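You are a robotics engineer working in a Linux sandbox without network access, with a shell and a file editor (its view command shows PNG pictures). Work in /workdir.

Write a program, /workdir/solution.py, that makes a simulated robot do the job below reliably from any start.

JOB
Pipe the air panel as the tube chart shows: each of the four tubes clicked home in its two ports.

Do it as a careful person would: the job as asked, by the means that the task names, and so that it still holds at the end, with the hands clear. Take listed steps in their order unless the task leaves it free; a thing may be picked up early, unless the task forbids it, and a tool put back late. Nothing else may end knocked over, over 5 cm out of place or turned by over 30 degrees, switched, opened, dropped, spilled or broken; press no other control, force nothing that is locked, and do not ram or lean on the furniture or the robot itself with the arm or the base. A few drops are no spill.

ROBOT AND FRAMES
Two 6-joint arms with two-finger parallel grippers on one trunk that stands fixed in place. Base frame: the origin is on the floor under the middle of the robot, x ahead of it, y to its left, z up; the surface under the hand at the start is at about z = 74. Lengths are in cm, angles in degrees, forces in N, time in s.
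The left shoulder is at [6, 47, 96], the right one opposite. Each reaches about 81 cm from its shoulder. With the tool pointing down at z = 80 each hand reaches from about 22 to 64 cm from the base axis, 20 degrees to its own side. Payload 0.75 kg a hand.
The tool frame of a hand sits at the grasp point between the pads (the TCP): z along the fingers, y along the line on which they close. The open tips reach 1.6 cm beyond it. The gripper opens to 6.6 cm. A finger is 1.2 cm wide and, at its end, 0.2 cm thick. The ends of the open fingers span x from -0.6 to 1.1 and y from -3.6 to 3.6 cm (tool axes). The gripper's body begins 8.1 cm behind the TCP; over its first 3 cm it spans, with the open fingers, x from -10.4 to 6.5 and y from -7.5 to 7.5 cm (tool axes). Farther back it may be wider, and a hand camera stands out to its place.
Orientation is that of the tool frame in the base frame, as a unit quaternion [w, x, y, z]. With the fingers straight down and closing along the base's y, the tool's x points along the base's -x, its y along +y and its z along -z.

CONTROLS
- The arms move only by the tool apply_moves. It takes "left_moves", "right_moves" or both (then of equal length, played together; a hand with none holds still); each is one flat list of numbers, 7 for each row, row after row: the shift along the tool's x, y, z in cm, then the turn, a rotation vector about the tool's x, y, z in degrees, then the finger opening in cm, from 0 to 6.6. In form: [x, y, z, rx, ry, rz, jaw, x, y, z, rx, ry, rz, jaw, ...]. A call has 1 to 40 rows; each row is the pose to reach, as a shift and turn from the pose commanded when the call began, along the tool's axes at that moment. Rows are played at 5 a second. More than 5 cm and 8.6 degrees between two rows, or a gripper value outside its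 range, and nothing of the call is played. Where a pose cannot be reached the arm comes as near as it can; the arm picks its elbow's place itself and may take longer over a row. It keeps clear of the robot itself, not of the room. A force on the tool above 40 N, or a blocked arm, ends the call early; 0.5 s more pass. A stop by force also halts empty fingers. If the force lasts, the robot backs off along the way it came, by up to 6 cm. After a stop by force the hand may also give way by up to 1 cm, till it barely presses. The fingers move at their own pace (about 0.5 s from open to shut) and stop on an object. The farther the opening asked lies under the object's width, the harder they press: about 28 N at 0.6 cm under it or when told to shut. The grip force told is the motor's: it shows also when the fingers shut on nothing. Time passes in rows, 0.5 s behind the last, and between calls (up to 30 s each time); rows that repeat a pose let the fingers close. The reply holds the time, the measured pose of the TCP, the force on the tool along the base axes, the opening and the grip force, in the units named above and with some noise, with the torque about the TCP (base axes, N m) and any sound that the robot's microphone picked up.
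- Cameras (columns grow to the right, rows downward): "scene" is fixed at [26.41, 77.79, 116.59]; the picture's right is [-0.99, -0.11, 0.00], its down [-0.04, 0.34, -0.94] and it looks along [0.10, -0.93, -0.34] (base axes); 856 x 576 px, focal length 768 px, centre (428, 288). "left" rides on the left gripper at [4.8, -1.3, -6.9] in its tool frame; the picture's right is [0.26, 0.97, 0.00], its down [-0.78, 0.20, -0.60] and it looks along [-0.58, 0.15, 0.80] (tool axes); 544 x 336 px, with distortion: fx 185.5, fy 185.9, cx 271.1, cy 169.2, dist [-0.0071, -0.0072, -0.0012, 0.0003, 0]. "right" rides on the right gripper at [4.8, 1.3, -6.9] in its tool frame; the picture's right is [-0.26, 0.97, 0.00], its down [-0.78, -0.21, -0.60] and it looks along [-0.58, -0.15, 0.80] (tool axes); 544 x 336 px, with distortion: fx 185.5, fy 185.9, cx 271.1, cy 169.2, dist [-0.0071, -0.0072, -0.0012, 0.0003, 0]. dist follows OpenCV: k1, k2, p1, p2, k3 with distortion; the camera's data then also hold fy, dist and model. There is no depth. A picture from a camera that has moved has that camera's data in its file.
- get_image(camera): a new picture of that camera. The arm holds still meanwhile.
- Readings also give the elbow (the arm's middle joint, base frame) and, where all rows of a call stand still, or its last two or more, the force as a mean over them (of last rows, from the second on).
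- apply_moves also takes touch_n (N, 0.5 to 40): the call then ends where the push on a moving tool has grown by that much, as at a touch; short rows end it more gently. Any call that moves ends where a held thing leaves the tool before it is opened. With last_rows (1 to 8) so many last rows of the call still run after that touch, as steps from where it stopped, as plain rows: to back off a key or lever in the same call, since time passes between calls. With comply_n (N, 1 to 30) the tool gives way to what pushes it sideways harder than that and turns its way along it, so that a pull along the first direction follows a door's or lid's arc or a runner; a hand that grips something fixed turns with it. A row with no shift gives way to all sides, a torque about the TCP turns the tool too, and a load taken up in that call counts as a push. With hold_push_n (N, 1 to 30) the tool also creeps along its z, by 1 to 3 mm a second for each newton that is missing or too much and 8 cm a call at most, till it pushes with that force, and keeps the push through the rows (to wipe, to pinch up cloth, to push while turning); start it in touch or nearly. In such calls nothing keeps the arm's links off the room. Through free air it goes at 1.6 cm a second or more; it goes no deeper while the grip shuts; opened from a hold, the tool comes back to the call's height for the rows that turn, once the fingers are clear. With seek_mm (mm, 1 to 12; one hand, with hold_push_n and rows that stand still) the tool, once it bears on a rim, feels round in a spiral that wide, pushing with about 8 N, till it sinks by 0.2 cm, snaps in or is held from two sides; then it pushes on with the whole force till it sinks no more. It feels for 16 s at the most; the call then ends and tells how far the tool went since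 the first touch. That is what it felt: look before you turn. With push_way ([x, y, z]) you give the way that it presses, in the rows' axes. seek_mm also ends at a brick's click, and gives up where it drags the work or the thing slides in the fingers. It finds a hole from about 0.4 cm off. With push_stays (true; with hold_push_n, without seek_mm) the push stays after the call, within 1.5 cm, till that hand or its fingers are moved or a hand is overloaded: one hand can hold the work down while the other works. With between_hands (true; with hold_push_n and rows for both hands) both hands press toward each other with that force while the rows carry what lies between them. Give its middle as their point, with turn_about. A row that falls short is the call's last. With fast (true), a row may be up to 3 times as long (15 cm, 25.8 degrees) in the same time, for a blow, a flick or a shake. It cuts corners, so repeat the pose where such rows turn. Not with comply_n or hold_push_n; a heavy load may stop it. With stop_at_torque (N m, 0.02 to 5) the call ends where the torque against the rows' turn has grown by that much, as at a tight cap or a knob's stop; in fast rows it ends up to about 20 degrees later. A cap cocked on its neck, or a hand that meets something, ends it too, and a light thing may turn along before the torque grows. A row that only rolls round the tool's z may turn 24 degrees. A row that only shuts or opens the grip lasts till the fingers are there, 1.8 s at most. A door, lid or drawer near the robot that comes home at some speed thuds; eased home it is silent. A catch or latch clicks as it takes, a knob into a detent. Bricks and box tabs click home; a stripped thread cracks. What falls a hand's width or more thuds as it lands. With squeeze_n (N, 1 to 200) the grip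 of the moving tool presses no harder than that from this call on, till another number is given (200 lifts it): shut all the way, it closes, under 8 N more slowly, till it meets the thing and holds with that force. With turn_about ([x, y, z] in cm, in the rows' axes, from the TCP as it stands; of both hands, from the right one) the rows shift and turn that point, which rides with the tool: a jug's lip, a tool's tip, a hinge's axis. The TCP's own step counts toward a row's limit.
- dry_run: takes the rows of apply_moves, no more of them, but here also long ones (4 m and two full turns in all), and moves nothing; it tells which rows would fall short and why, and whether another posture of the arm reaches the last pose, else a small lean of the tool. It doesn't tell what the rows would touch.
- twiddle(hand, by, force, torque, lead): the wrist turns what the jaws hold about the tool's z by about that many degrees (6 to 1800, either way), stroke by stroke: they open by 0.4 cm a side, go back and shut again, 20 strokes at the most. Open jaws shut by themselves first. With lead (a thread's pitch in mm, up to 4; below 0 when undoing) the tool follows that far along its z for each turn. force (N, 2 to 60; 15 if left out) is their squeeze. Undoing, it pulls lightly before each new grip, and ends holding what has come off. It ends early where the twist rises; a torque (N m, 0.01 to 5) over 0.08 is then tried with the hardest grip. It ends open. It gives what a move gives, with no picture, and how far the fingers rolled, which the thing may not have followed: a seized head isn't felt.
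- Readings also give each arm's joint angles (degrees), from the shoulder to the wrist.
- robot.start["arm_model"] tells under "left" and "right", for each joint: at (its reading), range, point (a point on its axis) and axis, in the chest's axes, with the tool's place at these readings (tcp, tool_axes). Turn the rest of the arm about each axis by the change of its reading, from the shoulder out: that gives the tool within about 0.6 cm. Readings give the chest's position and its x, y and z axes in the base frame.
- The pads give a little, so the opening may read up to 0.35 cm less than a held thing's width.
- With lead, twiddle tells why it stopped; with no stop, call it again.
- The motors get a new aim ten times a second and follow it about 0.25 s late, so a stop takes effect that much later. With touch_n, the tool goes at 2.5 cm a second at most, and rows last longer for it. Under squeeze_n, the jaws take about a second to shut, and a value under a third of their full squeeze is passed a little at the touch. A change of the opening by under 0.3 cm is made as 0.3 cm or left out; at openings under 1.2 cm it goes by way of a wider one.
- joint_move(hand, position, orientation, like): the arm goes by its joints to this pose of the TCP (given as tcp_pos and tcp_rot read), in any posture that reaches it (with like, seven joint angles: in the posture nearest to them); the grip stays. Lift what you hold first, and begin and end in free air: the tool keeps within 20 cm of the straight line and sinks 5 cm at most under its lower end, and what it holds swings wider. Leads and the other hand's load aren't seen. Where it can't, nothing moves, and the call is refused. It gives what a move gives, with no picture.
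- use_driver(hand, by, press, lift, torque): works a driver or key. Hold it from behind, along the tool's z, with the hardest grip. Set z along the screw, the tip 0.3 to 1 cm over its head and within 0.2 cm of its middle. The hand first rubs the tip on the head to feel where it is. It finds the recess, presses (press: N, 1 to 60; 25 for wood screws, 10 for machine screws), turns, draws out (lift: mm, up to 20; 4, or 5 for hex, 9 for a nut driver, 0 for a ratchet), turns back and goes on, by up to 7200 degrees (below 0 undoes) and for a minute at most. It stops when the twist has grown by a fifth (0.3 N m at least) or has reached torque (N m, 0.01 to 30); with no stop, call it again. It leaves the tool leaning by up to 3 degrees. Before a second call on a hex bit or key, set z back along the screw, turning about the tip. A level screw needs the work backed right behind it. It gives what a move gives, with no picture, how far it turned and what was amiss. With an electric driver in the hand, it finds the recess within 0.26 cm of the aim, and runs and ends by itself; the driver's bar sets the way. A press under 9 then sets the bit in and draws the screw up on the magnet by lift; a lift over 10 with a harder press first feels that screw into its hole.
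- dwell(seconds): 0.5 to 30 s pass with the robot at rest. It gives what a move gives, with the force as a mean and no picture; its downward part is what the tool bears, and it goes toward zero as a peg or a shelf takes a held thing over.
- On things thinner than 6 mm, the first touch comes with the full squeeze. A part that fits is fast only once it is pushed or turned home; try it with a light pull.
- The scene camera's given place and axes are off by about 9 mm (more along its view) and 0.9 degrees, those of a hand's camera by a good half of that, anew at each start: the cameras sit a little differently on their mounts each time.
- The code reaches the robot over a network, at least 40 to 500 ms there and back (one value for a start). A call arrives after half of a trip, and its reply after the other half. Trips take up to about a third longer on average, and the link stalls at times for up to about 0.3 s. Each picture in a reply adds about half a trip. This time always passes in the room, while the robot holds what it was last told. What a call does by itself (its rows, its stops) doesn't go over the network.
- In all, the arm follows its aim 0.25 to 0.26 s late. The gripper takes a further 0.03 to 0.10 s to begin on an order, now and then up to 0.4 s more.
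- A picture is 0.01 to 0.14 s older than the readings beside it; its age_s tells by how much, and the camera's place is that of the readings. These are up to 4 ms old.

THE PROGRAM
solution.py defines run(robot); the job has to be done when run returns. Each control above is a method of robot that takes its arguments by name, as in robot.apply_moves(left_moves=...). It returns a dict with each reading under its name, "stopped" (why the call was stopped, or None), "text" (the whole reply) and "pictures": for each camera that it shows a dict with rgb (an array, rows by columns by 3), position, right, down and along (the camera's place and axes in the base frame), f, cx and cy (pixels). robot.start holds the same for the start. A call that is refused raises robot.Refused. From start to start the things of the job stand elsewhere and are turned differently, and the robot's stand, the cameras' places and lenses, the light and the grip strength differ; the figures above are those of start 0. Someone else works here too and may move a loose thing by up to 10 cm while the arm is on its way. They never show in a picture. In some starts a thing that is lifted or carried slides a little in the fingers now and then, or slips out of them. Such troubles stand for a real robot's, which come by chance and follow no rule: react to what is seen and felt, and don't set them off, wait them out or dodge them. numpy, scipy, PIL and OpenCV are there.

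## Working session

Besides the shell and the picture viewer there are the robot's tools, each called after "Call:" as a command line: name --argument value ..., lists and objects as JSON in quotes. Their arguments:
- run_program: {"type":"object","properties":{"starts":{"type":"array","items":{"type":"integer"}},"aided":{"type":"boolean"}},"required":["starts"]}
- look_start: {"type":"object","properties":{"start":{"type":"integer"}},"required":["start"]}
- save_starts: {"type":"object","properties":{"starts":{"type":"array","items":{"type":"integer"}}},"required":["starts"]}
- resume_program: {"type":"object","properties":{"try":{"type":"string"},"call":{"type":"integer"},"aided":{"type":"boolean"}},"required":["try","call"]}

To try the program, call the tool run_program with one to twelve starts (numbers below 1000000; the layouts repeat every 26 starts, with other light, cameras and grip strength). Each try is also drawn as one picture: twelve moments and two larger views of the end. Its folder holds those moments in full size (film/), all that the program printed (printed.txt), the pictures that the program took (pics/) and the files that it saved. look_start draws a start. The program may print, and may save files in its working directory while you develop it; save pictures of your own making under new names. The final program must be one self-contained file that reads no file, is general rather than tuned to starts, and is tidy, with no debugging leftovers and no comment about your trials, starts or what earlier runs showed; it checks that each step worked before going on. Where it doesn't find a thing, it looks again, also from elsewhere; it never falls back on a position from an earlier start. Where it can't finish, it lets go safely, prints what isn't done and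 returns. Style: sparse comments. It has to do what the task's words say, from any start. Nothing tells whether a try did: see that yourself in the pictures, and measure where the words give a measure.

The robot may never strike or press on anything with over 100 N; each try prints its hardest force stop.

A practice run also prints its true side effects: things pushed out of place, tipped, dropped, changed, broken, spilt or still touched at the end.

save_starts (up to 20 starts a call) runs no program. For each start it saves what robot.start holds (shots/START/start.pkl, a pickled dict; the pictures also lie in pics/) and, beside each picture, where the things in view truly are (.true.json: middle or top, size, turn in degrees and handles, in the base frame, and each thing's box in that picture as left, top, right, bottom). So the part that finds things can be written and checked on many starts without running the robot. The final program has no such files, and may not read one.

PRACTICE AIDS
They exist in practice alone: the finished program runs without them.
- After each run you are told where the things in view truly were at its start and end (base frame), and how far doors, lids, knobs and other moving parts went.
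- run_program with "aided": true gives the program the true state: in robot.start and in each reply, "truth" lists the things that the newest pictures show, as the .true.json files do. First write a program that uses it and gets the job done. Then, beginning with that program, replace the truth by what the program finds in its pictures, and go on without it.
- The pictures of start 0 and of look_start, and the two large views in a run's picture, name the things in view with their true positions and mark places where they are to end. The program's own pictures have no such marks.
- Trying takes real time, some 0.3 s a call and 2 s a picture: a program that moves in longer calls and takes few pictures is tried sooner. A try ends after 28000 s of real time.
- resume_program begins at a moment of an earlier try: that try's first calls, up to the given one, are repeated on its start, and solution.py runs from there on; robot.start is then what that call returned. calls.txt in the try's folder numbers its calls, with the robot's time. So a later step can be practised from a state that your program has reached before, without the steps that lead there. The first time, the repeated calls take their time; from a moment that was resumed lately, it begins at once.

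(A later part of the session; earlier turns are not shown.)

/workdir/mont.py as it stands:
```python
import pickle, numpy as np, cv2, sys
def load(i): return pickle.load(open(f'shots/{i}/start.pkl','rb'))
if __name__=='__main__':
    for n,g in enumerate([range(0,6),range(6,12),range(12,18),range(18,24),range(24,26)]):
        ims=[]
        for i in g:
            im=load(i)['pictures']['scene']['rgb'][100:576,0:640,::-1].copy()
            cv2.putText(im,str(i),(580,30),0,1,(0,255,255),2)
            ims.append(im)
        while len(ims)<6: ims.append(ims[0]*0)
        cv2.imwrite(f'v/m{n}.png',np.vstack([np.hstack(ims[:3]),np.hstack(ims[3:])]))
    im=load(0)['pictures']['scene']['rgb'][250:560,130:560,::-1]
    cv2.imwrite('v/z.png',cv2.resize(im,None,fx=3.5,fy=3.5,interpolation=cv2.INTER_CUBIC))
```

View /workdir/v/z.png

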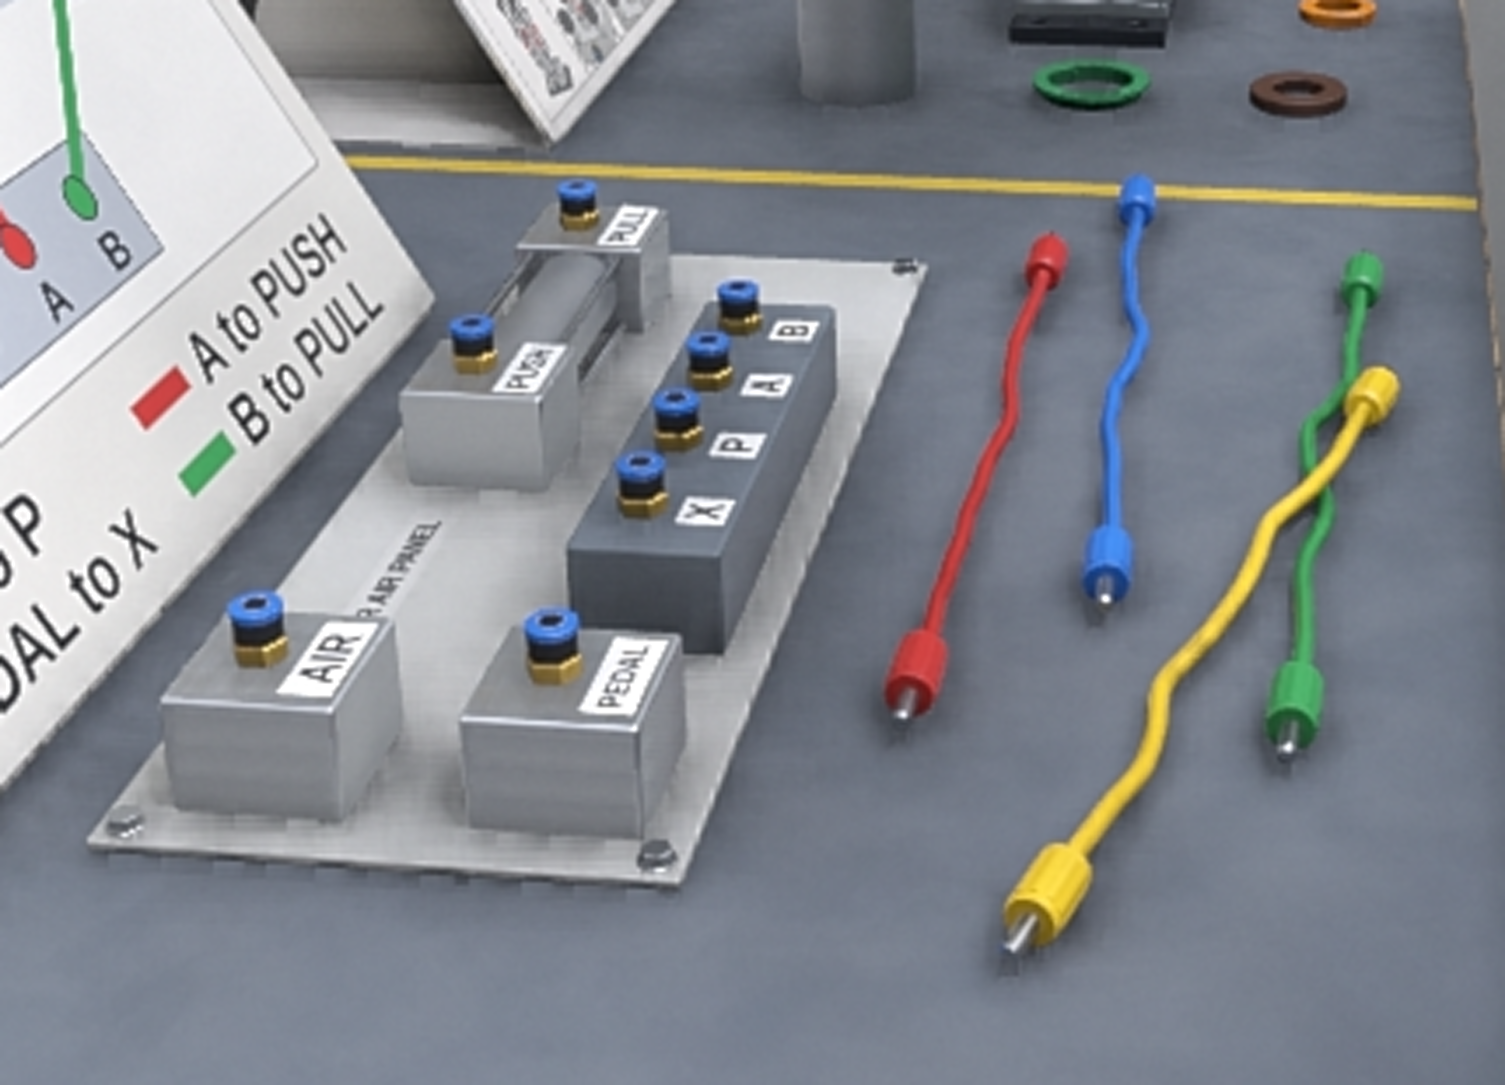

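View /workdir/v/m0.png

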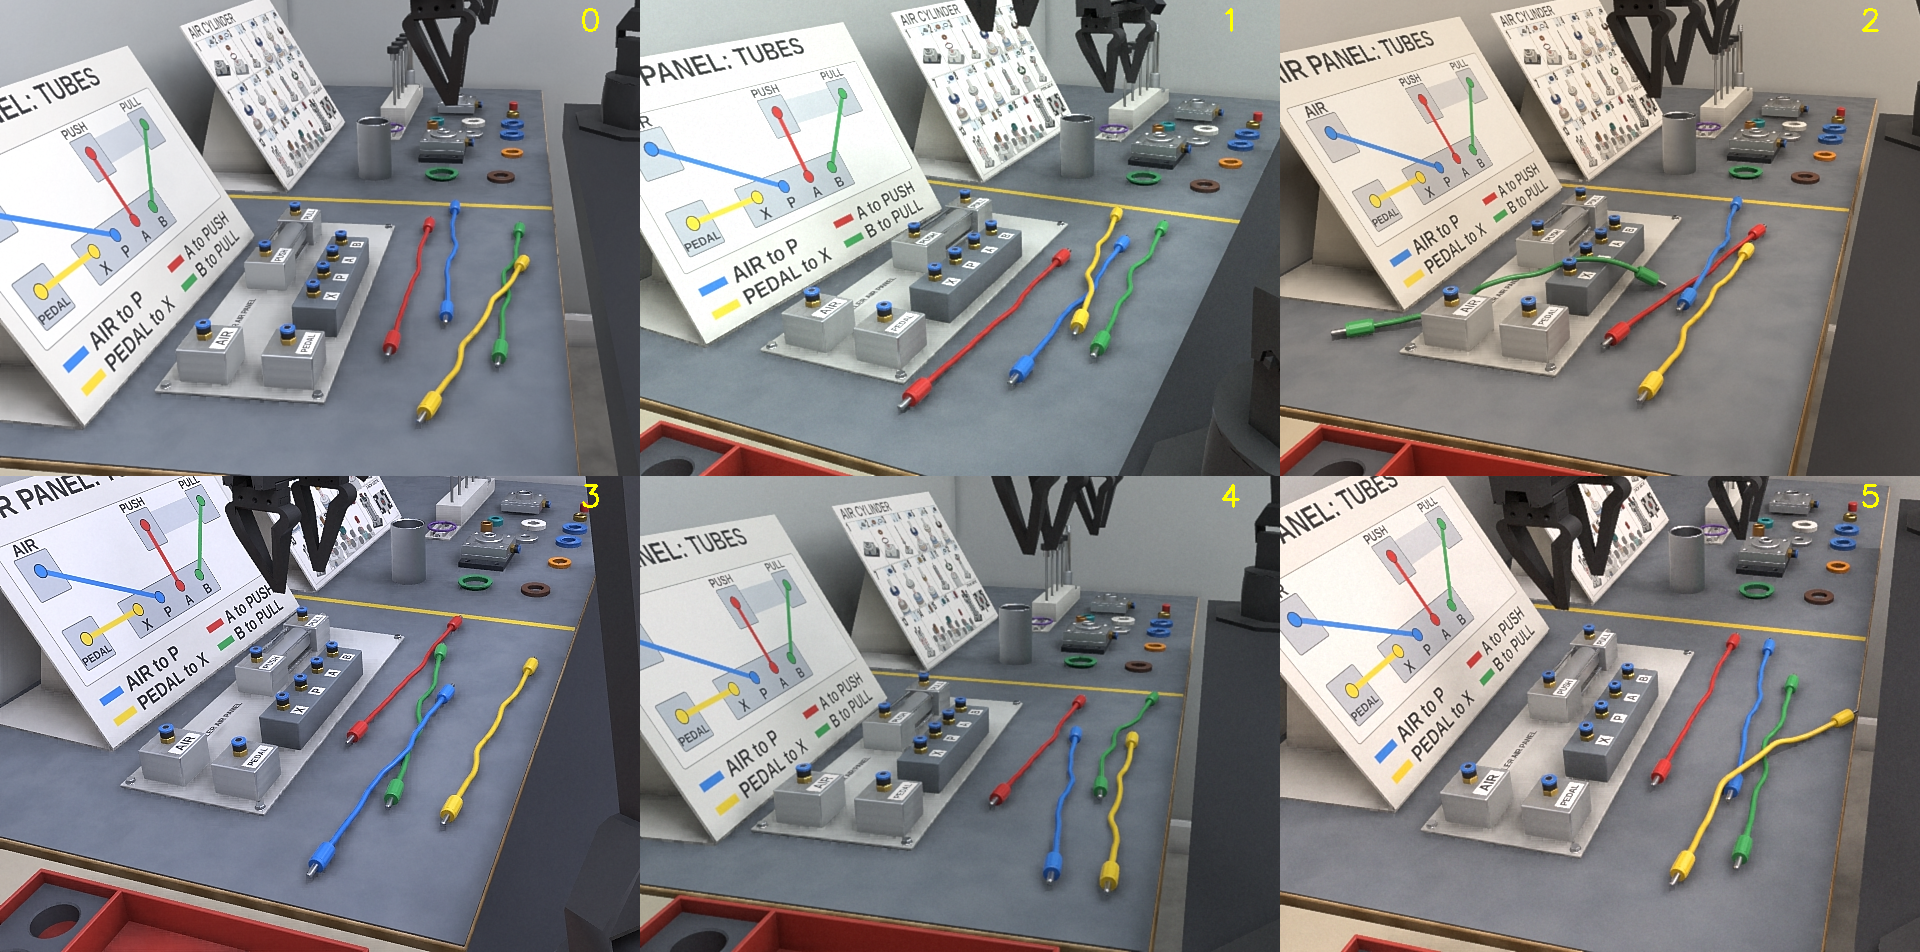

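View /workdir/v/m1.png

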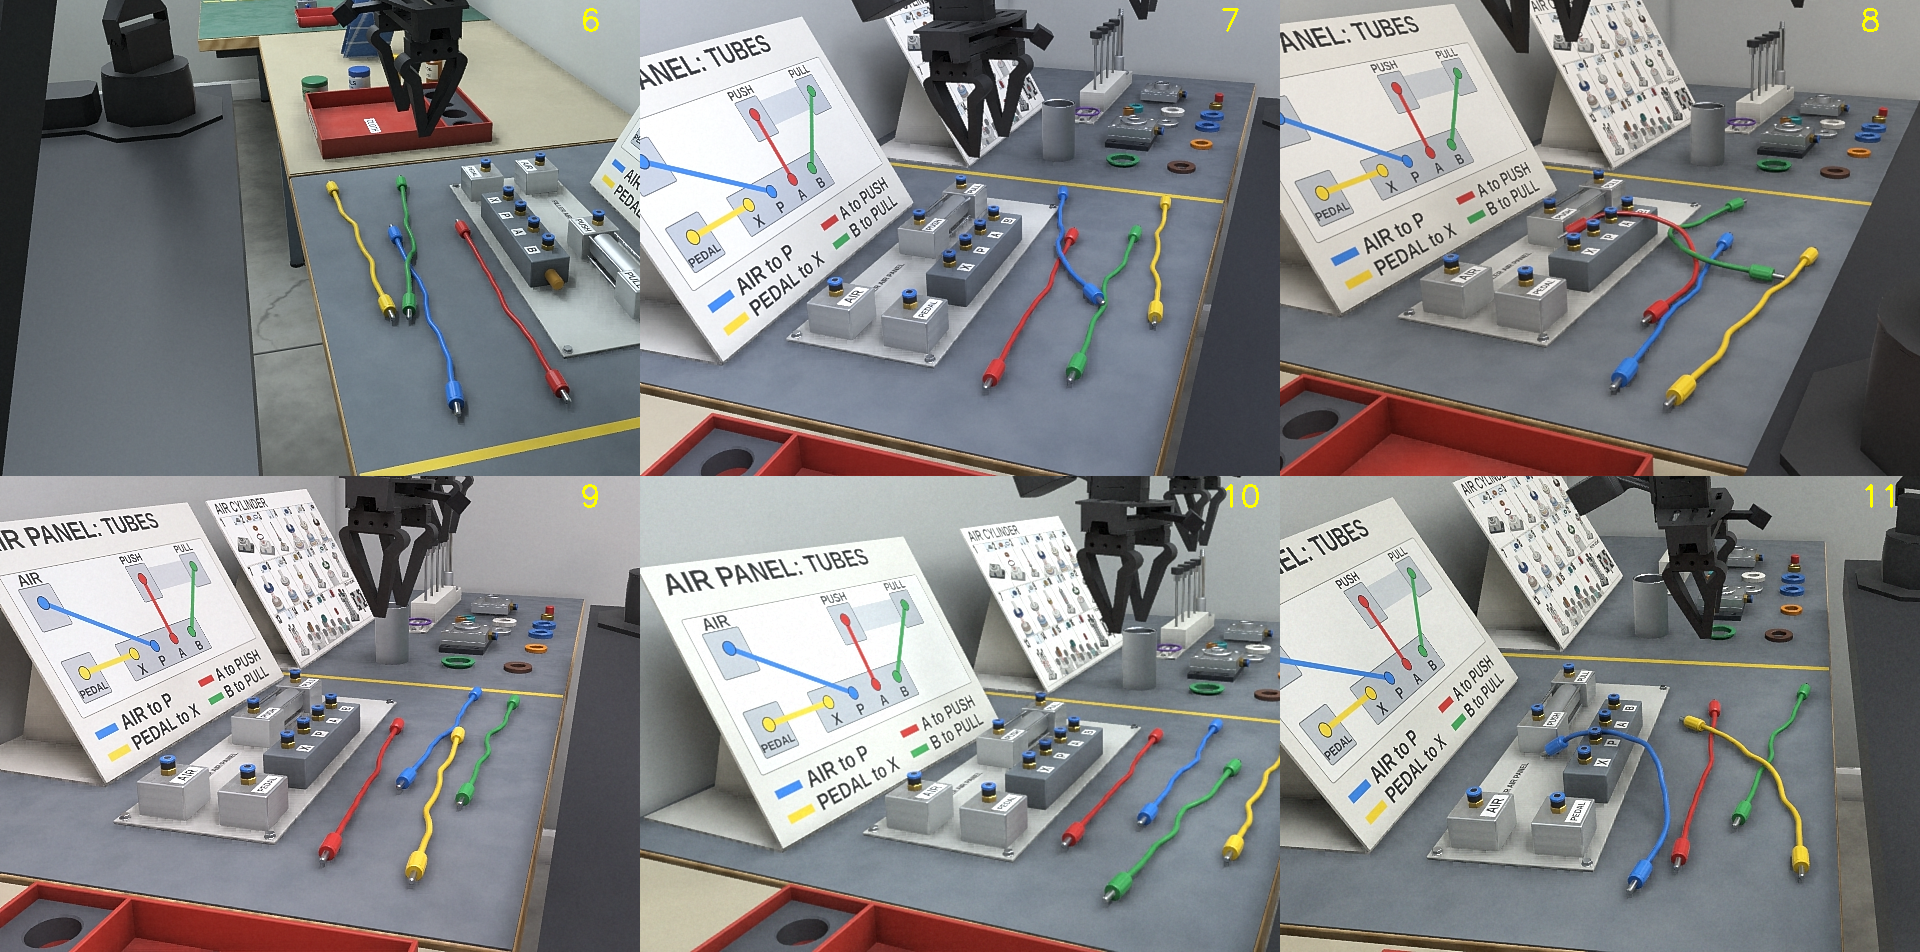

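View /workdir/v/m2.png

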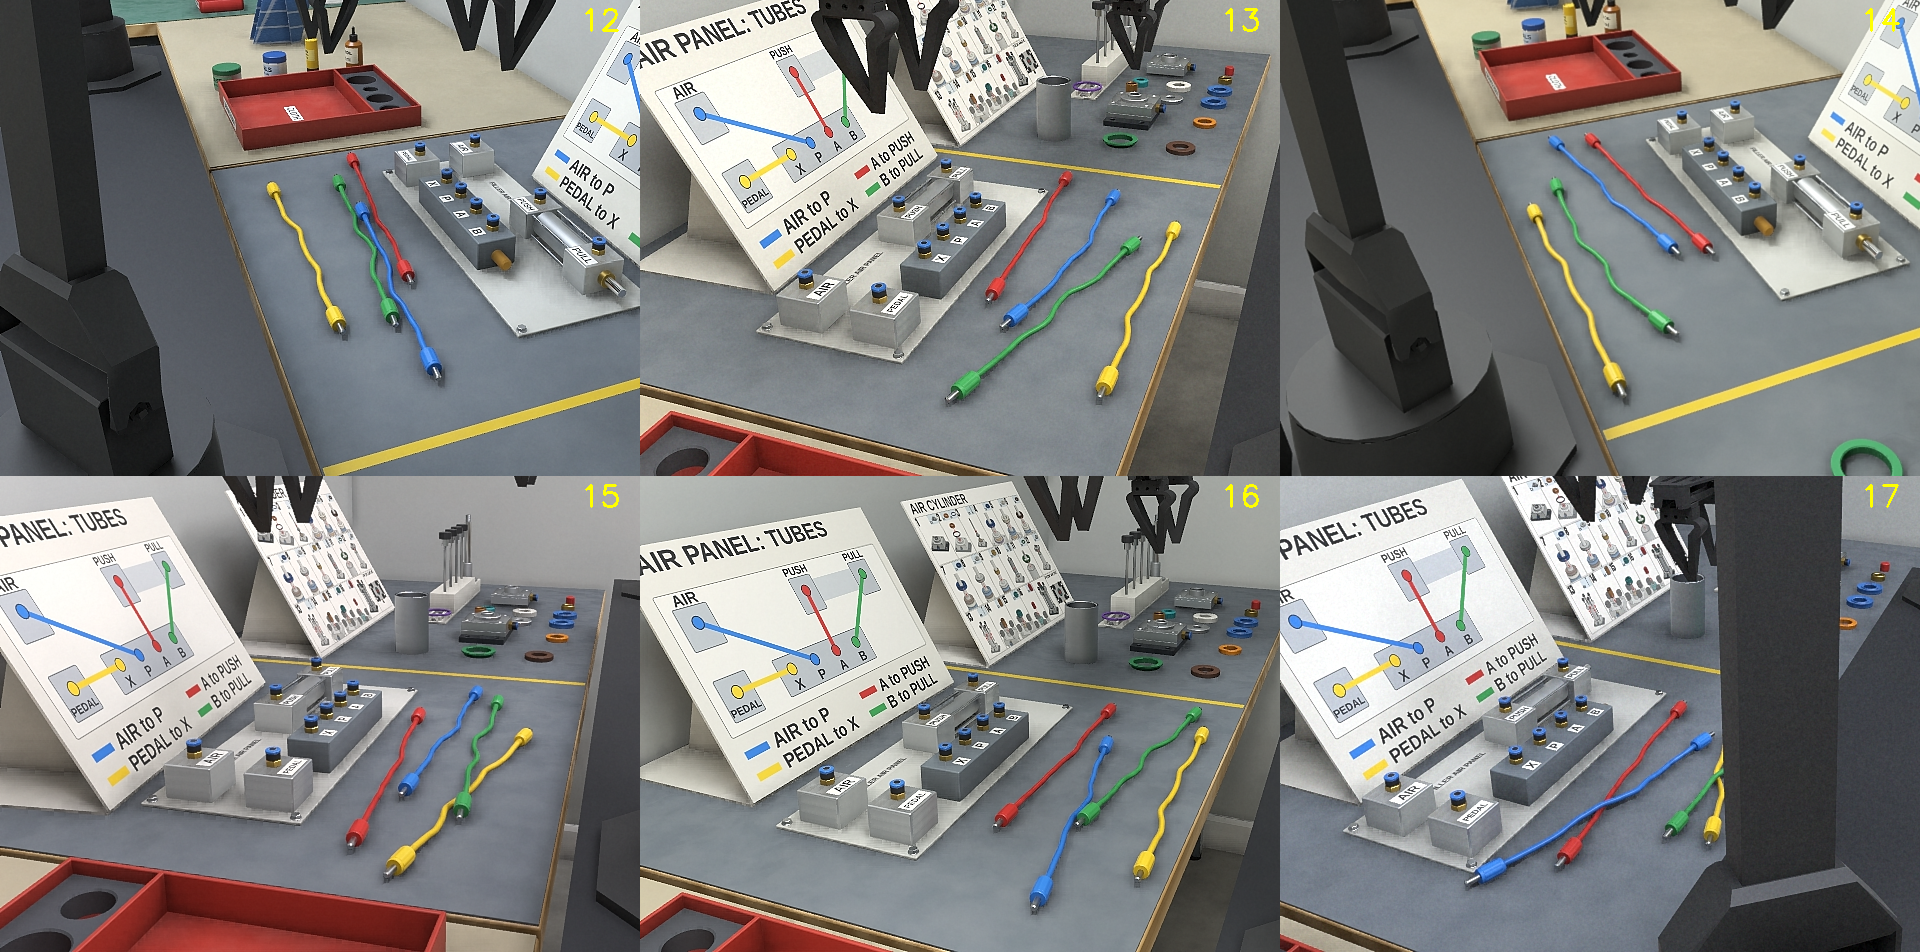

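View /workdir/v/m3.png

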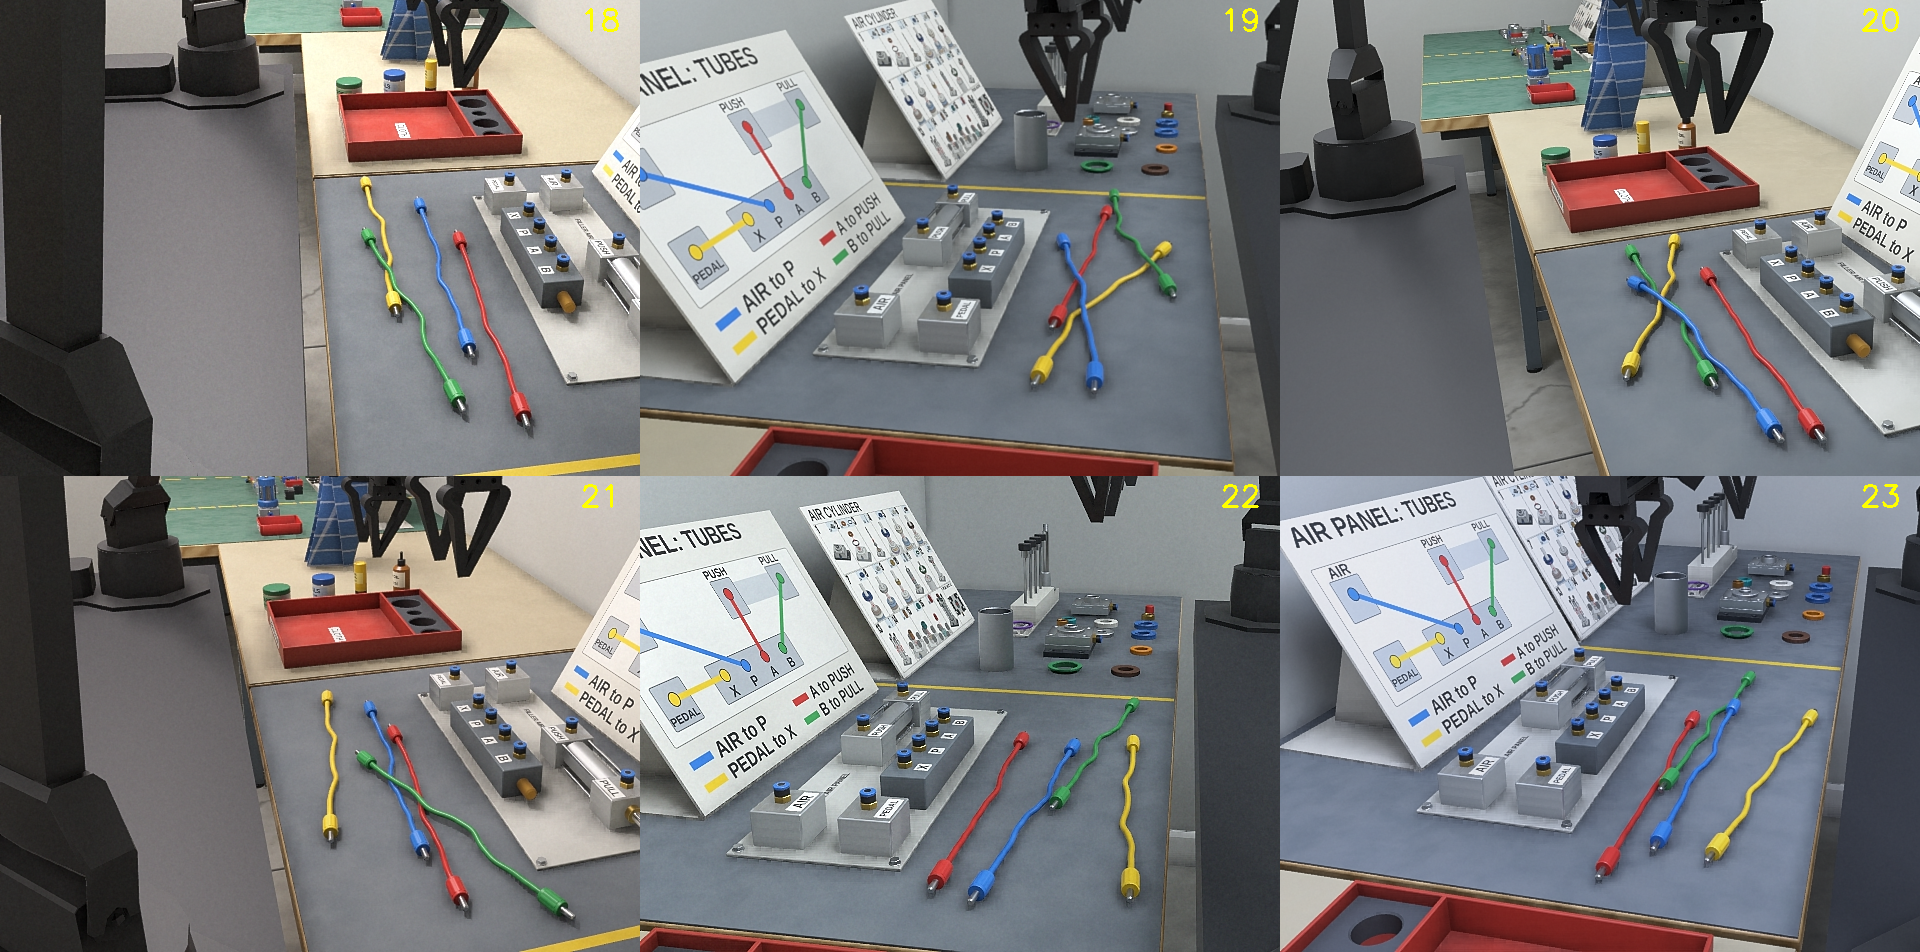

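```bash
cd /workdir; python3 -c "
import json,pickle
for i in range(26):
    T={}
    for c in ['scene','left','right']:
        for t in json.load(open(f'shots/{i}/pics/000_{c}.true.json'))['things']:
            T[(t['name'],tuple(t['centre']))]=t
    s=pickle.load(open(f'shots/{i}/start.pkl','rb'))
    o=f'{i} '
    for col in ['blue','yellow','red','green']:
        o+=col[0]+':'+' '.join('(%.0f,%.0f,%.1f,%d)'%(*k[1],t['tilt']) for k,t in T.items() if k[0]==col+' tube plug')+' '
    o+=str([(k[1][:2],t['yaw']) for k,t in T.items() if k[0]=='cylinder barrel'])
    print(o)
print(set(k[0] for k in T))
"
```

```text
0 b:(33,3,74.7,90) (35,-30,74.7,90) y:(33,21,74.7,90) (25,-11,74.8,85) r:(38,10,74.7,90) (38,-22,74.7,90) g:(27,11,74.7,90) (25,-22,74.7,90) [((50.0, -44.5), -90.0)]
1 b:(34,25,74.7,90) (34,-8,74.7,90) y:(32,15,74.8,86) (38,-17,74.7,90) r:(41,32,74.7,90) (39,-1,74.7,90) g:(28,18,74.7,90) (30,-15,74.7,90) [((50.0, -34.5), -90.0)]
2 b:(35,-1,74.8,87) (37,-34,74.7,90) y:(34,16,74.7,90) (32,-17,74.7,90) r:(40,8,74.8,90) (31,-24,74.8,90) g:(40,-5,75.3,55) (66,13,74.8,90) [((50.0, -49.5), -90.0)]
3 b:(35,25,74.7,90) (32,-8,74.8,88) y:(26,15,74.7,90) (24,-18,74.7,90) r:(40,5,74.7,90) (37,-28,74.7,90) g:(32,14,74.7,90) (36,-18,74.7,90) [((50.0, -44.5), -90.0)]
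4 b:(29,22,74.7,90) (33,-11,74.7,90) y:(24,22,74.7,90) (26,-11,74.7,90) r:(38,9,74.7,90) (35,-24,74.7,90) g:(28,5,74.7,90) (25,-28,74.7,90) [((50.0, -44.5), -90.0)]
5 b:(31,17,74.7,90) (33,-16,74.7,90) y:(34,30,74.8,90) (21,1,74.7,90) r:(39,17,74.7,90) (38,-16,74.7,90) g:(29,27,74.7,90) (29,-6,74.7,90) [((50.0, -34.5), -90.0)]
6 b:(37,17,74.7,90) (36,-16,74.7,90) y:(31,33,74.7,90) (32,0,74.7,90) r:(46,16,74.7,90) (46,-17,74.7,90) g:(41,32,74.8,90) (35,-0,74.7,89) [((55.0, -34.5), -90.0)]
7 b:(31,3,74.8,92) (44,-27,74.8,90) y:(24,5,74.7,90) (28,-28,74.7,90) r:(37,20,74.7,90) (38,-12,74.7,90) g:(30,17,74.7,90) (30,-16,74.7,90) []
8 b:(34,33,74.7,90) (35,0,74.7,90) y:(29,34,74.7,90) (25,1,74.7,90) r:(36,22,74.7,90) (52,9,76.8,64) g:(28,9,74.9,88) (38,-13,74.8,90) [((50.0, -34.5), -90.0)]
9 b:(35,-0,74.7,90) (33,-33,74.7,90) y:(29,17,74.7,90) (32,-16,74.7,90) r:(38,16,74.7,90) (40,-17,74.7,90) g:(28,2,74.7,90) (27,-31,74.7,90) [((50.0, -49.5), -90.0)]
10 b:(34,-3,74.7,90) (33,-35,74.7,90) y:(24,2,74.7,90) (23,-31,74.7,90) r:(39,4,74.7,90) (40,-28,74.7,90) g:(32,12,74.7,90) (28,-20,74.7,90) [((50.0, -54.5), -90.0)]
11 b:(38,21,74.7,90) (53,0,75.8,53) y:(24,17,74.7,90) (38,-10,74.8,87) r:(35,17,74.7,90) (36,-15,74.7,90) g:(30,10,74.7,90) (24,-22,74.7,90) []
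12 b:(36,4,74.7,90) (33,-28,74.7,90) y:(27,14,74.7,90) (27,-19,74.7,90) r:(40,20,74.7,90) (36,-13,74.7,90) g:(36,13,74.7,90) (32,-19,74.7,90) [((50.0, -49.5), -90.0)]
13 b:(41,20,74.7,90) (39,-12,74.7,90) y:(29,28,74.7,90) (29,-5,74.7,90) r:(44,16,74.7,90) (47,-17,74.7,90) g:(41,32,74.7,90) (33,0,74.7,90) [((55.0, -34.5), -90.0)]
14 b:(30,14,74.7,90) (36,-18,74.7,90) y:(23,-4,74.7,90) (23,-37,74.8,90) r:(36,13,74.7,90) (40,-20,74.7,90) g:(27,1,74.8,90) (30,-31,74.8,90) [((50.0, -54.5), -90.0)]
15 b:(36,21,74.7,90) (35,-12,74.7,90) y:(32,35,74.7,90) (26,3,74.7,90) r:(37,32,74.7,90) (40,-1,74.7,90) g:(29,24,74.8,87) (31,-9,74.7,90) []
16 b:(35,32,74.7,90) (39,-1,74.7,90) y:(28,24,74.7,90) (29,-8,74.7,90) r:(43,21,74.7,90) (42,-12,74.7,90) g:(36,17,74.7,90) (31,-15,74.7,90) [((55.0, -34.5), -90.0)]
17 b:(42,25,74.7,90) (33,-6,74.7,90) y:(24,11,74.7,90) (34,-21,74.7,90) r:(36,20,74.7,90) (39,-13,74.7,90) g:(28,11,74.8,88) (26,-21,74.7,90) [((50.0, -39.5), -90.0)]
18 b:(35,18,74.7,90) (35,-15,74.7,90) y:(28,26,74.7,90) (28,-7,74.7,90) r:(38,7,74.7,90) (37,-26,74.7,90) g:(26,10,74.8,87) (32,-23,74.7,90) [((50.0, -44.5), -90.0)]
19 b:(32,26,74.8,90) (40,-6,74.7,90) y:(37,26,74.7,90) (26,-5,74.7,90) r:(37,16,74.7,90) (35,-17,74.7,90) g:(26,7,74.8,84) (34,-25,74.7,90) [((50.0, -39.5), -90.0)]
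20 b:(35,24,74.8,81) (39,-8,74.7,90) y:(44,35,74.7,90) (30,6,74.7,90) r:(44,23,74.7,90) (43,-10,74.7,90) g:(37,34,74.7,90) (37,1,74.7,90) []
21 b:(35,12,74.7,90) (33,-21,74.7,90) y:(30,17,74.7,90) (25,-16,74.7,90) r:(37,4,74.7,90) (34,-29,74.7,90) g:(32,-2,74.8,87) (42,-33,74.7,90) [((50.0, -49.5), -90.0)]
22 b:(35,23,74.7,90) (32,-10,74.7,90) y:(23,20,74.7,90) (25,-12,74.7,90) r:(39,22,74.7,90) (39,-11,74.7,90) g:(32,5,74.7,90) (26,-27,74.7,90) []
23 b:(34,20,74.7,90) (33,-13,74.7,90) y:(29,21,74.7,90) (23,-12,74.7,90) r:(38,25,74.7,90) (38,-8,74.7,90) g:(36,9,74.7,90) (33,-24,74.7,90) []
24 b:(31,28,74.7,90) (36,-4,74.7,90) y:(25,27,74.7,90) (24,-6,74.7,90) r:(38,20,74.7,90) (37,-13,74.7,90) g:(31,14,74.7,90) (28,-19,74.7,90) [((50.0, -39.5), -90.0)]
25 b:(31,9,74.7,90) (34,-24,74.7,90) y:(27,10,74.7,90) (24,-22,74.7,90) r:(37,15,74.7,90) (40,-17,74.7,90) g:(35,10,74.7,89) (30,-22,74.8,90) [((50.0, -54.5), -90.0)]
{'yellow tube plug', 'cylinder barrel', 'magnet ring', 'blue air tube', 'red tube plug', 'yellow air tube', 'red air tube', 'green tube plug', 'stepped seal', 'green air tube', 'blue tube plug'}
```

```bash
cd /workdir; cat > kin.py <<'E'
import numpy as np, cv2
from scipy.spatial.transform import Rotation as Rot

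UP = np.array([0.0, 0.0, 1.0])

def unit(v):
    v = np.asarray(v, float)
    return v / max(np.linalg.norm(v), 1e-12)

def rot(vec):
    return cv2.Rodrigues(np.asarray(vec, float))[0]

def rotvec(R):
    return Rot.from_matrix(R).as_rotvec()

def quat_to_R(q):
    return Rot.from_quat([q[1], q[2], q[3], q[0]]).as_matrix()

def R_to_quat(R):
    x, y, z, w = Rot.from_matrix(R).as_quat()
    return [float(w), float(x), float(y), float(z)]

def heading(deg):
    return np.array([np.cos(np.radians(deg)), np.sin(np.radians(deg)), 0.0])

def tool_R(az, tilt):
    """Fingers down, -x towards azimuth az, then the fingers raised by tilt towards az."""
    h = heading(az); t = np.radians(tilt)
    z = -UP * np.cos(t) + h * np.sin(t)
    x = -h * np.cos(t) - UP * np.sin(t)
    return np.column_stack([x, np.cross(z, x), z])

class Kin:
    J = [0, 1, 3, 4, 5, 6]
    def __init__(self, start, side):
        m = start['arm_model'][side]
        C = np.array(start['chest axes'], float).T
        o = np.array(start['chest position'], float)
        self.q0 = np.array(m['at'])[self.J]
        self.lim = np.array(m['range'])[self.J]
        self.pt = np.array(m['point'])[self.J] @ C.T + o
        ax = np.array(m['axis'])[self.J] @ C.T
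        self.ax = ax / np.linalg.norm(ax, axis=1, keepdims=True)
        self.p0 = C @ np.array(m['tcp']) + o
        self.R0 = quat_to_R(start[side + '_tcp_rot'])
    def chain(self, q):
        R, t = np.eye(3), np.zeros(3)
        pts, axs = [], []
        for a, p, d in zip(self.ax, self.pt, np.radians(q - self.q0)):
            pts.append(R @ p + t); axs.append(R @ a)
            D = rot(a * d)
            t = R @ (p - D @ p) + t
            R = R @ D
        return R @ self.p0 + t, R @ self.R0, np.array(pts), np.array(axs)
    def ik(self, p, R, q, n=40):
        q = np.array(q, float)
        for _ in range(n):
            pp, RR, pts, axs = self.chain(q)
            e = np.r_[p - pp, 20 * rotvec(R @ RR.T)]
            if np.linalg.norm(e) < 0.02: break
            Jm = np.vstack([np.cross(axs, pp - pts).T, 20 * axs.T])
            dq = np.degrees(Jm.T @ np.linalg.solve(Jm @ Jm.T + 1.0 * np.eye(6), e))
            q = np.clip(q + dq * min(1, 25 / np.abs(dq).max()), self.lim[:, 0], self.lim[:, 1])
        return q, np.linalg.norm(e)
E
cat > t1.py <<'E'
from kin import *
from mont import load
s=load(0)
np.set_printoptions(precision=1,suppress=True)
for side in ['left','right']:
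    k=Kin(s,side)
    print(side,k.chain(k.q0)[0])
    for name,p,R in [('grasp L',[38.3,10.4,74.8],tool_R(-90,-35)),('grasp R',[38.1,-22.4,74.8],tool_R(90,-35)),
       ('A -45',[48,-5,82],tool_R(-45,55)),('A 0',[48,-5,82],tool_R(0,55)),('A 45',[48,-5,82],tool_R(45,55))]:
        for seed in [k.q0,k.q0*[1,1,1,1,1,-1]]:
            print(name,*k.ik(np.array(p),R,seed))
E
python3 t1.py
python3 -c "
import cv2,numpy as np
from mont import load
ims=[]
for i in [0,7,11]:
    im=load(i)['pictures']['scene']['rgb'][:,:,::-1]
    x={0:280,7:190,11:250}[i]
    ims.append(cv2.resize(((im[0:280,x:x+280]/255.)**0.55*255).astype(np.uint8),None,fx=2.3,fy=2.3,interpolation=cv2.INTER_CUBIC))
cv2.imwrite('v/z.png',np.hstack(ims))
"
```

```text
left [ 31.8  15.5 104. ]
grasp L [ 56.1  67.1  44.4 -18.9  98.2 -31.7] 0.004389585623460794
grasp L [ 56.1  67.1  44.4 -18.9  98.2 -31.7] 0.0013172615537445506
grasp R [ 61.   70.    6.5  17.1  55.7 146.9] 12.289531177749513
grasp R [  59.6   68.    23.6   26.1   50.5 -175. ] 26.651353370209208
A -45 [  53.    48.7   77.8 -100.5    6.7  105.1] 0.012927775759081552
A -45 [ 53.   48.7  77.9  78.1  -6.7 -73.5] 0.017861090446062933
A 0 [ 63.8  64.7  44.7 -60.2  57.8  92.2] 0.0008742647573169761
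A 0 [ 63.8  64.7  44.7 -60.2  57.8  92.2] 0.0048701513380119
A 45 [ 64.7  70.    6.2 -49.5 102.7 103.4] 13.50249081810943
A 45 [ 64.6  70.    2.  -50.  104.7 101.9] 14.652761997823012
right [ 30.7 -17.6 105.8]
grasp L [ 54.9  62.4  54.2  32.3  38.1 123.6] 0.005126497180701634
grasp L [  55.    62.5   54.    31.6   38.1 -175. ] 21.188797511527977
grasp R [ 48.3  48.1  84.8 -23.2  75.9 -30.1] 0.0006041880610545742
grasp R [ 48.3  48.1  84.8 -23.2  75.9 -30.1] 0.0023483602185155055
A -45 [ 60.4  70.   15.1 -53.3 100.  102.5] 11.66949337047325
A -45 [ 60.4  70.   15.1 -53.3 100.  102.5] 11.66949287349479
A 0 [ 58.6  46.6  82.4 -75.7  46.2 113. ] 0.0008026307475838952
A 0 [ 58.6  46.5  82.4 -75.7  46.2 113. ] 0.009683374841228425
A 45 [ 45.   38.1 100.5   0.2 -13.6  -0.2] 0.007605029585384285
A 45 [ 45.   38.1 100.5   0.  -13.6  -0. ] 0.006359309643029371
```

View /workdir/v/z.png

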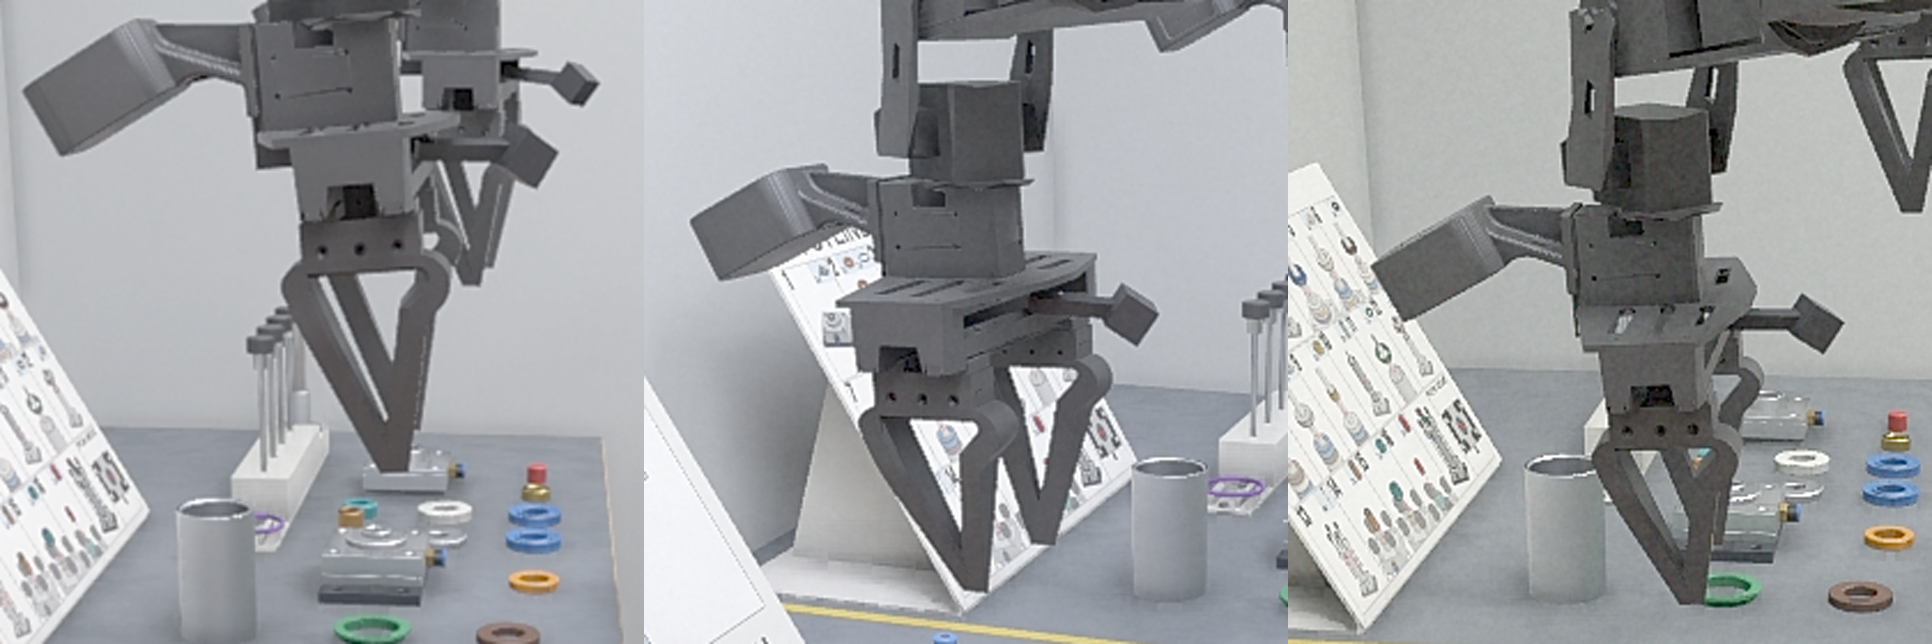

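```bash
cd /workdir; cat > dev.py <<'E'

import pickle
class Log:
    def __init__(self, robot):
        self.r = robot; self.start = robot.start; self.Refused = robot.Refused; self.items = [('start', {}, robot.start)]
    def __getattr__(self, name):
        f = getattr(self.r, name)
        def g(**kw):
            out = f(**kw)
            self.items.append((name, kw, out))
            return out
        return g
    def save(self):
        pickle.dump(self.items, open('log.pkl', 'wb'))

class Hand:
    def __init__(self, robot, side):
        self.robot, self.side = robot, side
        self.kin = Kin(robot.start, side)
        self.jaw = 6.6
        self.read(robot.start)
    def read(self, r):
        s = self.side
        self.p = np.array(r[s + '_tcp_pos'], float); self.R = quat_to_R(r[s + '_tcp_rot'])
        self.q = np.array(r[s + '_joint angles'], float)[Kin.J]
        self.last = r
    def rows(self, poses, jaw):
        out = []
        for p, R in poses:
            out += list(self.R.T @ (p - self.p)) + list(np.degrees(rotvec(self.R.T @ R))) + [jaw]
        return [float(v) for v in out]
    def line(self, p, R, step=3.0, turn=6.0):
        w = rotvec(R @ self.R.T)
        n = int(max(1, np.ceil(np.linalg.norm(p - self.p) / step), np.ceil(np.degrees(np.linalg.norm(w)) / turn)))
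        return [(self.p + (p - self.p) * i / n, rot(w * i / n) @ self.R) for i in range(1, n + 1)]
    def move(self, p, R=None, jaw=None, step=3.0, hold=0, **kw):
        p = np.array(p, float); R = self.R if R is None else R
        if jaw is not None: self.jaw = jaw
        poses = self.line(p, R, step); poses += poses[-1:] * hold
        r = self.robot.apply_moves(**{self.side + '_moves': self.rows(poses, self.jaw)}, **kw)
        self.read(r)
        s = self.side
        print('t%.1f' % r['t'], s, 'err', np.round(self.p - p, 2), np.round(np.degrees(rotvec(self.R @ R.T)), 1), 'q', self.q, 'F', r[s + '_ft_force'], 'jaw', r[s + '_opening'], r[s + '_grasp_force'], r['stopped'], list(r['pictures']))
        return r
    def goto(self, p, R, **kw):
        self.move(p, R, **kw); return self.move(p, R)
    def look(self):
        return self.robot.get_image(camera=self.side)
E
cat > e1.py <<'E'
def run(robot):
    robot = Log(robot)
    try:
        L, Rr = Hand(robot, 'left'), Hand(robot, 'right')
        L.goto([40, 12, 92], tool_R(-30, 0)); L.look()
        print(L.last['text'])
        L.goto([48, 10, 90], tool_R(-30, -10)); L.look()
        L.goto([44, 14, 85], tool_R(-30, 30)); L.look()
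        L.goto([44, 3, 86], tool_R(-40, 40)); L.look()
        L.goto([32, 25, 100], tool_R(0, 0)); L.look()
        Rr.goto([40, -12, 92], tool_R(30, 0)); Rr.look()
        Rr.goto([48, -10, 90], tool_R(30, -10)); Rr.look()
        Rr.goto([44, -14, 85], tool_R(30, 30)); Rr.look()
        Rr.goto([44, -3, 86], tool_R(40, 40)); Rr.look()
        Rr.goto([32, -30, 100], tool_R(0, 0)); Rr.look()
        R = tool_R(-90, -35)
        G = np.array([0.2, 0, 0.9])
        c = np.array([38.3, 9.7, 74.75])
        L.goto(c - R @ G + 12 * UP, R, jaw=3.5); L.look()
        L.goto(c - R @ G + 5 * UP, R); L.look()
        L.goto(c - R @ G + 2 * UP, R); L.look(); robot.get_image(camera='scene')
        L.move(c - R @ G - 1 * UP, R, touch_n=5, step=0.5); L.look(); robot.get_image(camera='scene')
        print(L.last['text'])
        L.move(L.p, jaw=0, hold=3); L.look()
        L.move(L.p + 8 * UP); L.look(); robot.get_image(camera='scene')
        L.move(L.p + 4 * UP, tool_R(-70, 10)); L.look(); robot.get_image(camera='scene')
        L.move([45, 12, 87], tool_R(-45, 55)); L.look(); robot.get_image(camera='scene')
        L.move([48, 0, 87], tool_R(-45, 55)); L.look(); robot.get_image(camera='scene')
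        print(L.last['text'], L.last.get('truth'))
    finally:
        robot.save()
E
cat kin.py dev.py e1.py > solution.py
```

```text
(no output)
```

Call:
run_program --starts '[0]' --aided true

```text
start 0: the program ran to its end; ended at 77 s after 57 calls; force stops 0; side effects: red tube a is still touched; picture: runs/003_start0/film.png
truly, at the start (base frame, cm): blue air tube middle [34.1, -13.1, 74.4]; blue tube plug middle [33.2, 3.2, 74.7], turned 11.0 degrees; blue tube plug middle [35.0, -29.5, 74.7], turned 11.0 degrees; yellow air tube middle [29.2, 4.8, 74.6]; yellow tube plug middle [33.4, 20.6, 74.7], turned -7.0 degrees; yellow tube plug middle [24.8, -11.0, 74.8], turned 78.0 degrees; red air tube middle [38.2, -6.0, 74.4]; red tube plug middle [38.3, 10.4, 74.7], turned 5.0 degrees; red tube plug middle [38.1, -22.4, 74.7], turned 3.0 degrees; green air tube middle [26.5, -5.5, 74.4]; green tube plug middle [27.1, 10.9, 74.7], turned 57.0 degrees; green tube plug middle [25.3, -21.9, 74.7], turned 6.0 degrees; magnet ring middle [28.5, -44.5, 74.4], turned -90.0 degrees; stepped seal middle [38.5, -44.5, 74.5], turned -90.0 degrees; cylinder barrel middle [50.0, -44.5, 78.8], turned -90.0 degrees; service box middle [40.5, 47.5, 75.8], turned -90.0 degrees
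truly, at the end (base frame, cm): blue air tube middle [34.1, -13.1, 74.4]; blue tube plug middle [33.2, 3.2, 74.7], turned 11.0 degrees; blue tube plug middle [35.0, -29.5, 74.7], turned 11.0 degrees; yellow air tube middle [29.2, 4.8, 74.6]; yellow tube plug middle [33.4, 20.6, 74.7], turned -7.0 degrees; yellow tube plug middle [24.8, -11.0, 74.8], turned 78.0 degrees; red air tube middle [48.5, -6.0, 86.9]; red tube plug middle [49.0, 3.4, 87.2], turned 137.0 degrees; red tube plug middle [42.2, -12.6, 75.6], turned 65.0 degrees; green air tube middle [26.5, -5.5, 74.4]; green tube plug middle [27.1, 10.9, 74.7], turned 57.0 degrees; green tube plug middle [25.3, -21.9, 74.7], turned 6.0 degrees; tube chart middle [72.1, 4.6, 87.3], turned -92.0 degrees; magnet ring middle [28.5, -44.5, 74.4], turned -90.0 degrees; stepped seal middle [38.5, -44.5, 74.5], turned -90.0 degrees; cylinder barrel middle [50.0, -44.5, 78.8], turned -90.0 degrees
0]
right_elbow: [7.31, -46.19, 126.49]
left joints allow a turn about the tool's z of: [20.0, -350.0]
chest position: [-0.0, -0.02, 96.0]
chest axes: [[1.0, 0.0, 0.0], [0.0, 1.0, 0.0], [0.0, 0.0, 1.0]] [{'name': 'blue air tube', 'centre': [34.1, -13.1, 74.4], 'corners': [[33.3, 1.4, 74.7], [34.9, -27.7, 74.7], [34.9, -27.7, 74.7], [33.3, 1.4, 74.7]], 'top_z': 74.8}, {'name': 'blue tube plug', 'centre': [33.2, 3.2, 74.7], 'size': [1.5, 1.5, 4.0], 'yaw': 11.0, 'tilt': 90, 'foot_top_z': [74.0, 75.5]}, {'name': 'blue tube plug', 'centre': [35.0, -29.5, 74.7], 'size': [1.5, 1.5, 4.0], 'yaw': 11.0, 'tilt': 90, 'foot_top_z': [74.0, 75.5]}, {'name': 'yellow air tube', 'centre': [29.2, 4.8, 74.6], 'corners': [[25.2, -9.3, 74.9], [25.2, -9.3, 74.9], [32.9, 18.9, 74.7], [32.9, 18.9, 74.7]], 'top_z': 75.0}, {'name': 'yellow tube plug', 'centre':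 [33.4, 20.6, 74.7], 'size': [1.5, 1.5, 4.0], 'yaw': -7.0, 'tilt': 90, 'foot_top_z': [74.0, 75.5]}, {'name': 'yellow tube plug', 'centre': [24.8, -11.0, 74.8], 'size': [1.5, 1.5, 4.0], 'yaw': 78.0, 'tilt': 85, 'foot_top_z': [73.9, 75.7]}, {'name': 'red air tube', 'centre': [48.3, -6.0, 87.1], 'corners': [[43.3, -12.3, 77.0], [46.9, -11.1, 81.3], [49.0, 3.4, 88.9], [49.0, 3.4, 88.9]], 'top_z': 92.8}, {'name': 'red tube plug', 'centre': [48.9, 3.5, 87.1], 'size': [1.5, 1.5, 4.0], 'yaw': 137.0, 'tilt': 3, 'foot_top_z': [85.1, 89.1]}, {'name': 'red tube plug', 'centre': [42.2, -12.6, 75.6], 'size': [1.5, 1.5, 4.0], 'yaw': 65.0, 'tilt': 42, 'foot_top_z': [73.4, 77.8]}, {'name': 'green air tube', 'centre': [26.5, -5.5, 74.4], 'corners': [[25.4, -20.1, 74.7], [25.4, -20.1, 74.7], [27.0, 9.1, 74.7], [27.0, 9.1, 74.7]], 'top_z': 74.8}, {'name': 'green tube plug', 'centre': [27.1, 10.9, 74.7], 'size': [1.5, 1.5, 4.0], 'yaw': 57.0, 'tilt': 90, 'foot_top_z': [74.0, 75.5]}, {'name': 'green tube plug', 'centre': [25.3, -21.9, 74.7], 'size': [1.5, 1.5, 4.0], 'yaw': 6.0, 'tilt': 90, 'foot_top_z': [74.0, 75.5]}, {'name': 'tube chart', 'centre': [72.1, 4.6, 87.3], 'size': [42.0, 19.3, 26.5], 'yaw': -92.0, 'tilt': 0, 'foot_top_z': [74.0, 100.5]}, {'name': 'magnet ring', 'centre': [28.5, -44.5, 74.4], 'size': [4.7, 4.7, 0.8], 'yaw': -90.0, 'tilt': 0, 'foot_top_z': [74.0, 74.8]}, {'name': 'stepped seal', 'centre': [38.5, -44.5, 74.5], 'size': [5.7, 5.7, 0.9], 'yaw': -90.0, 'tilt': 0, 'foot_top_z': [74.0, 74.9]}, {'name': 'cylinder barrel', 'centre': [50.0, -44.5, 78.8], 'size': [5.7, 5.7, 9.6], 'yaw': -90.0, 'tilt': 0, 'foot_top_z': [74.0, 83.6]}]
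```

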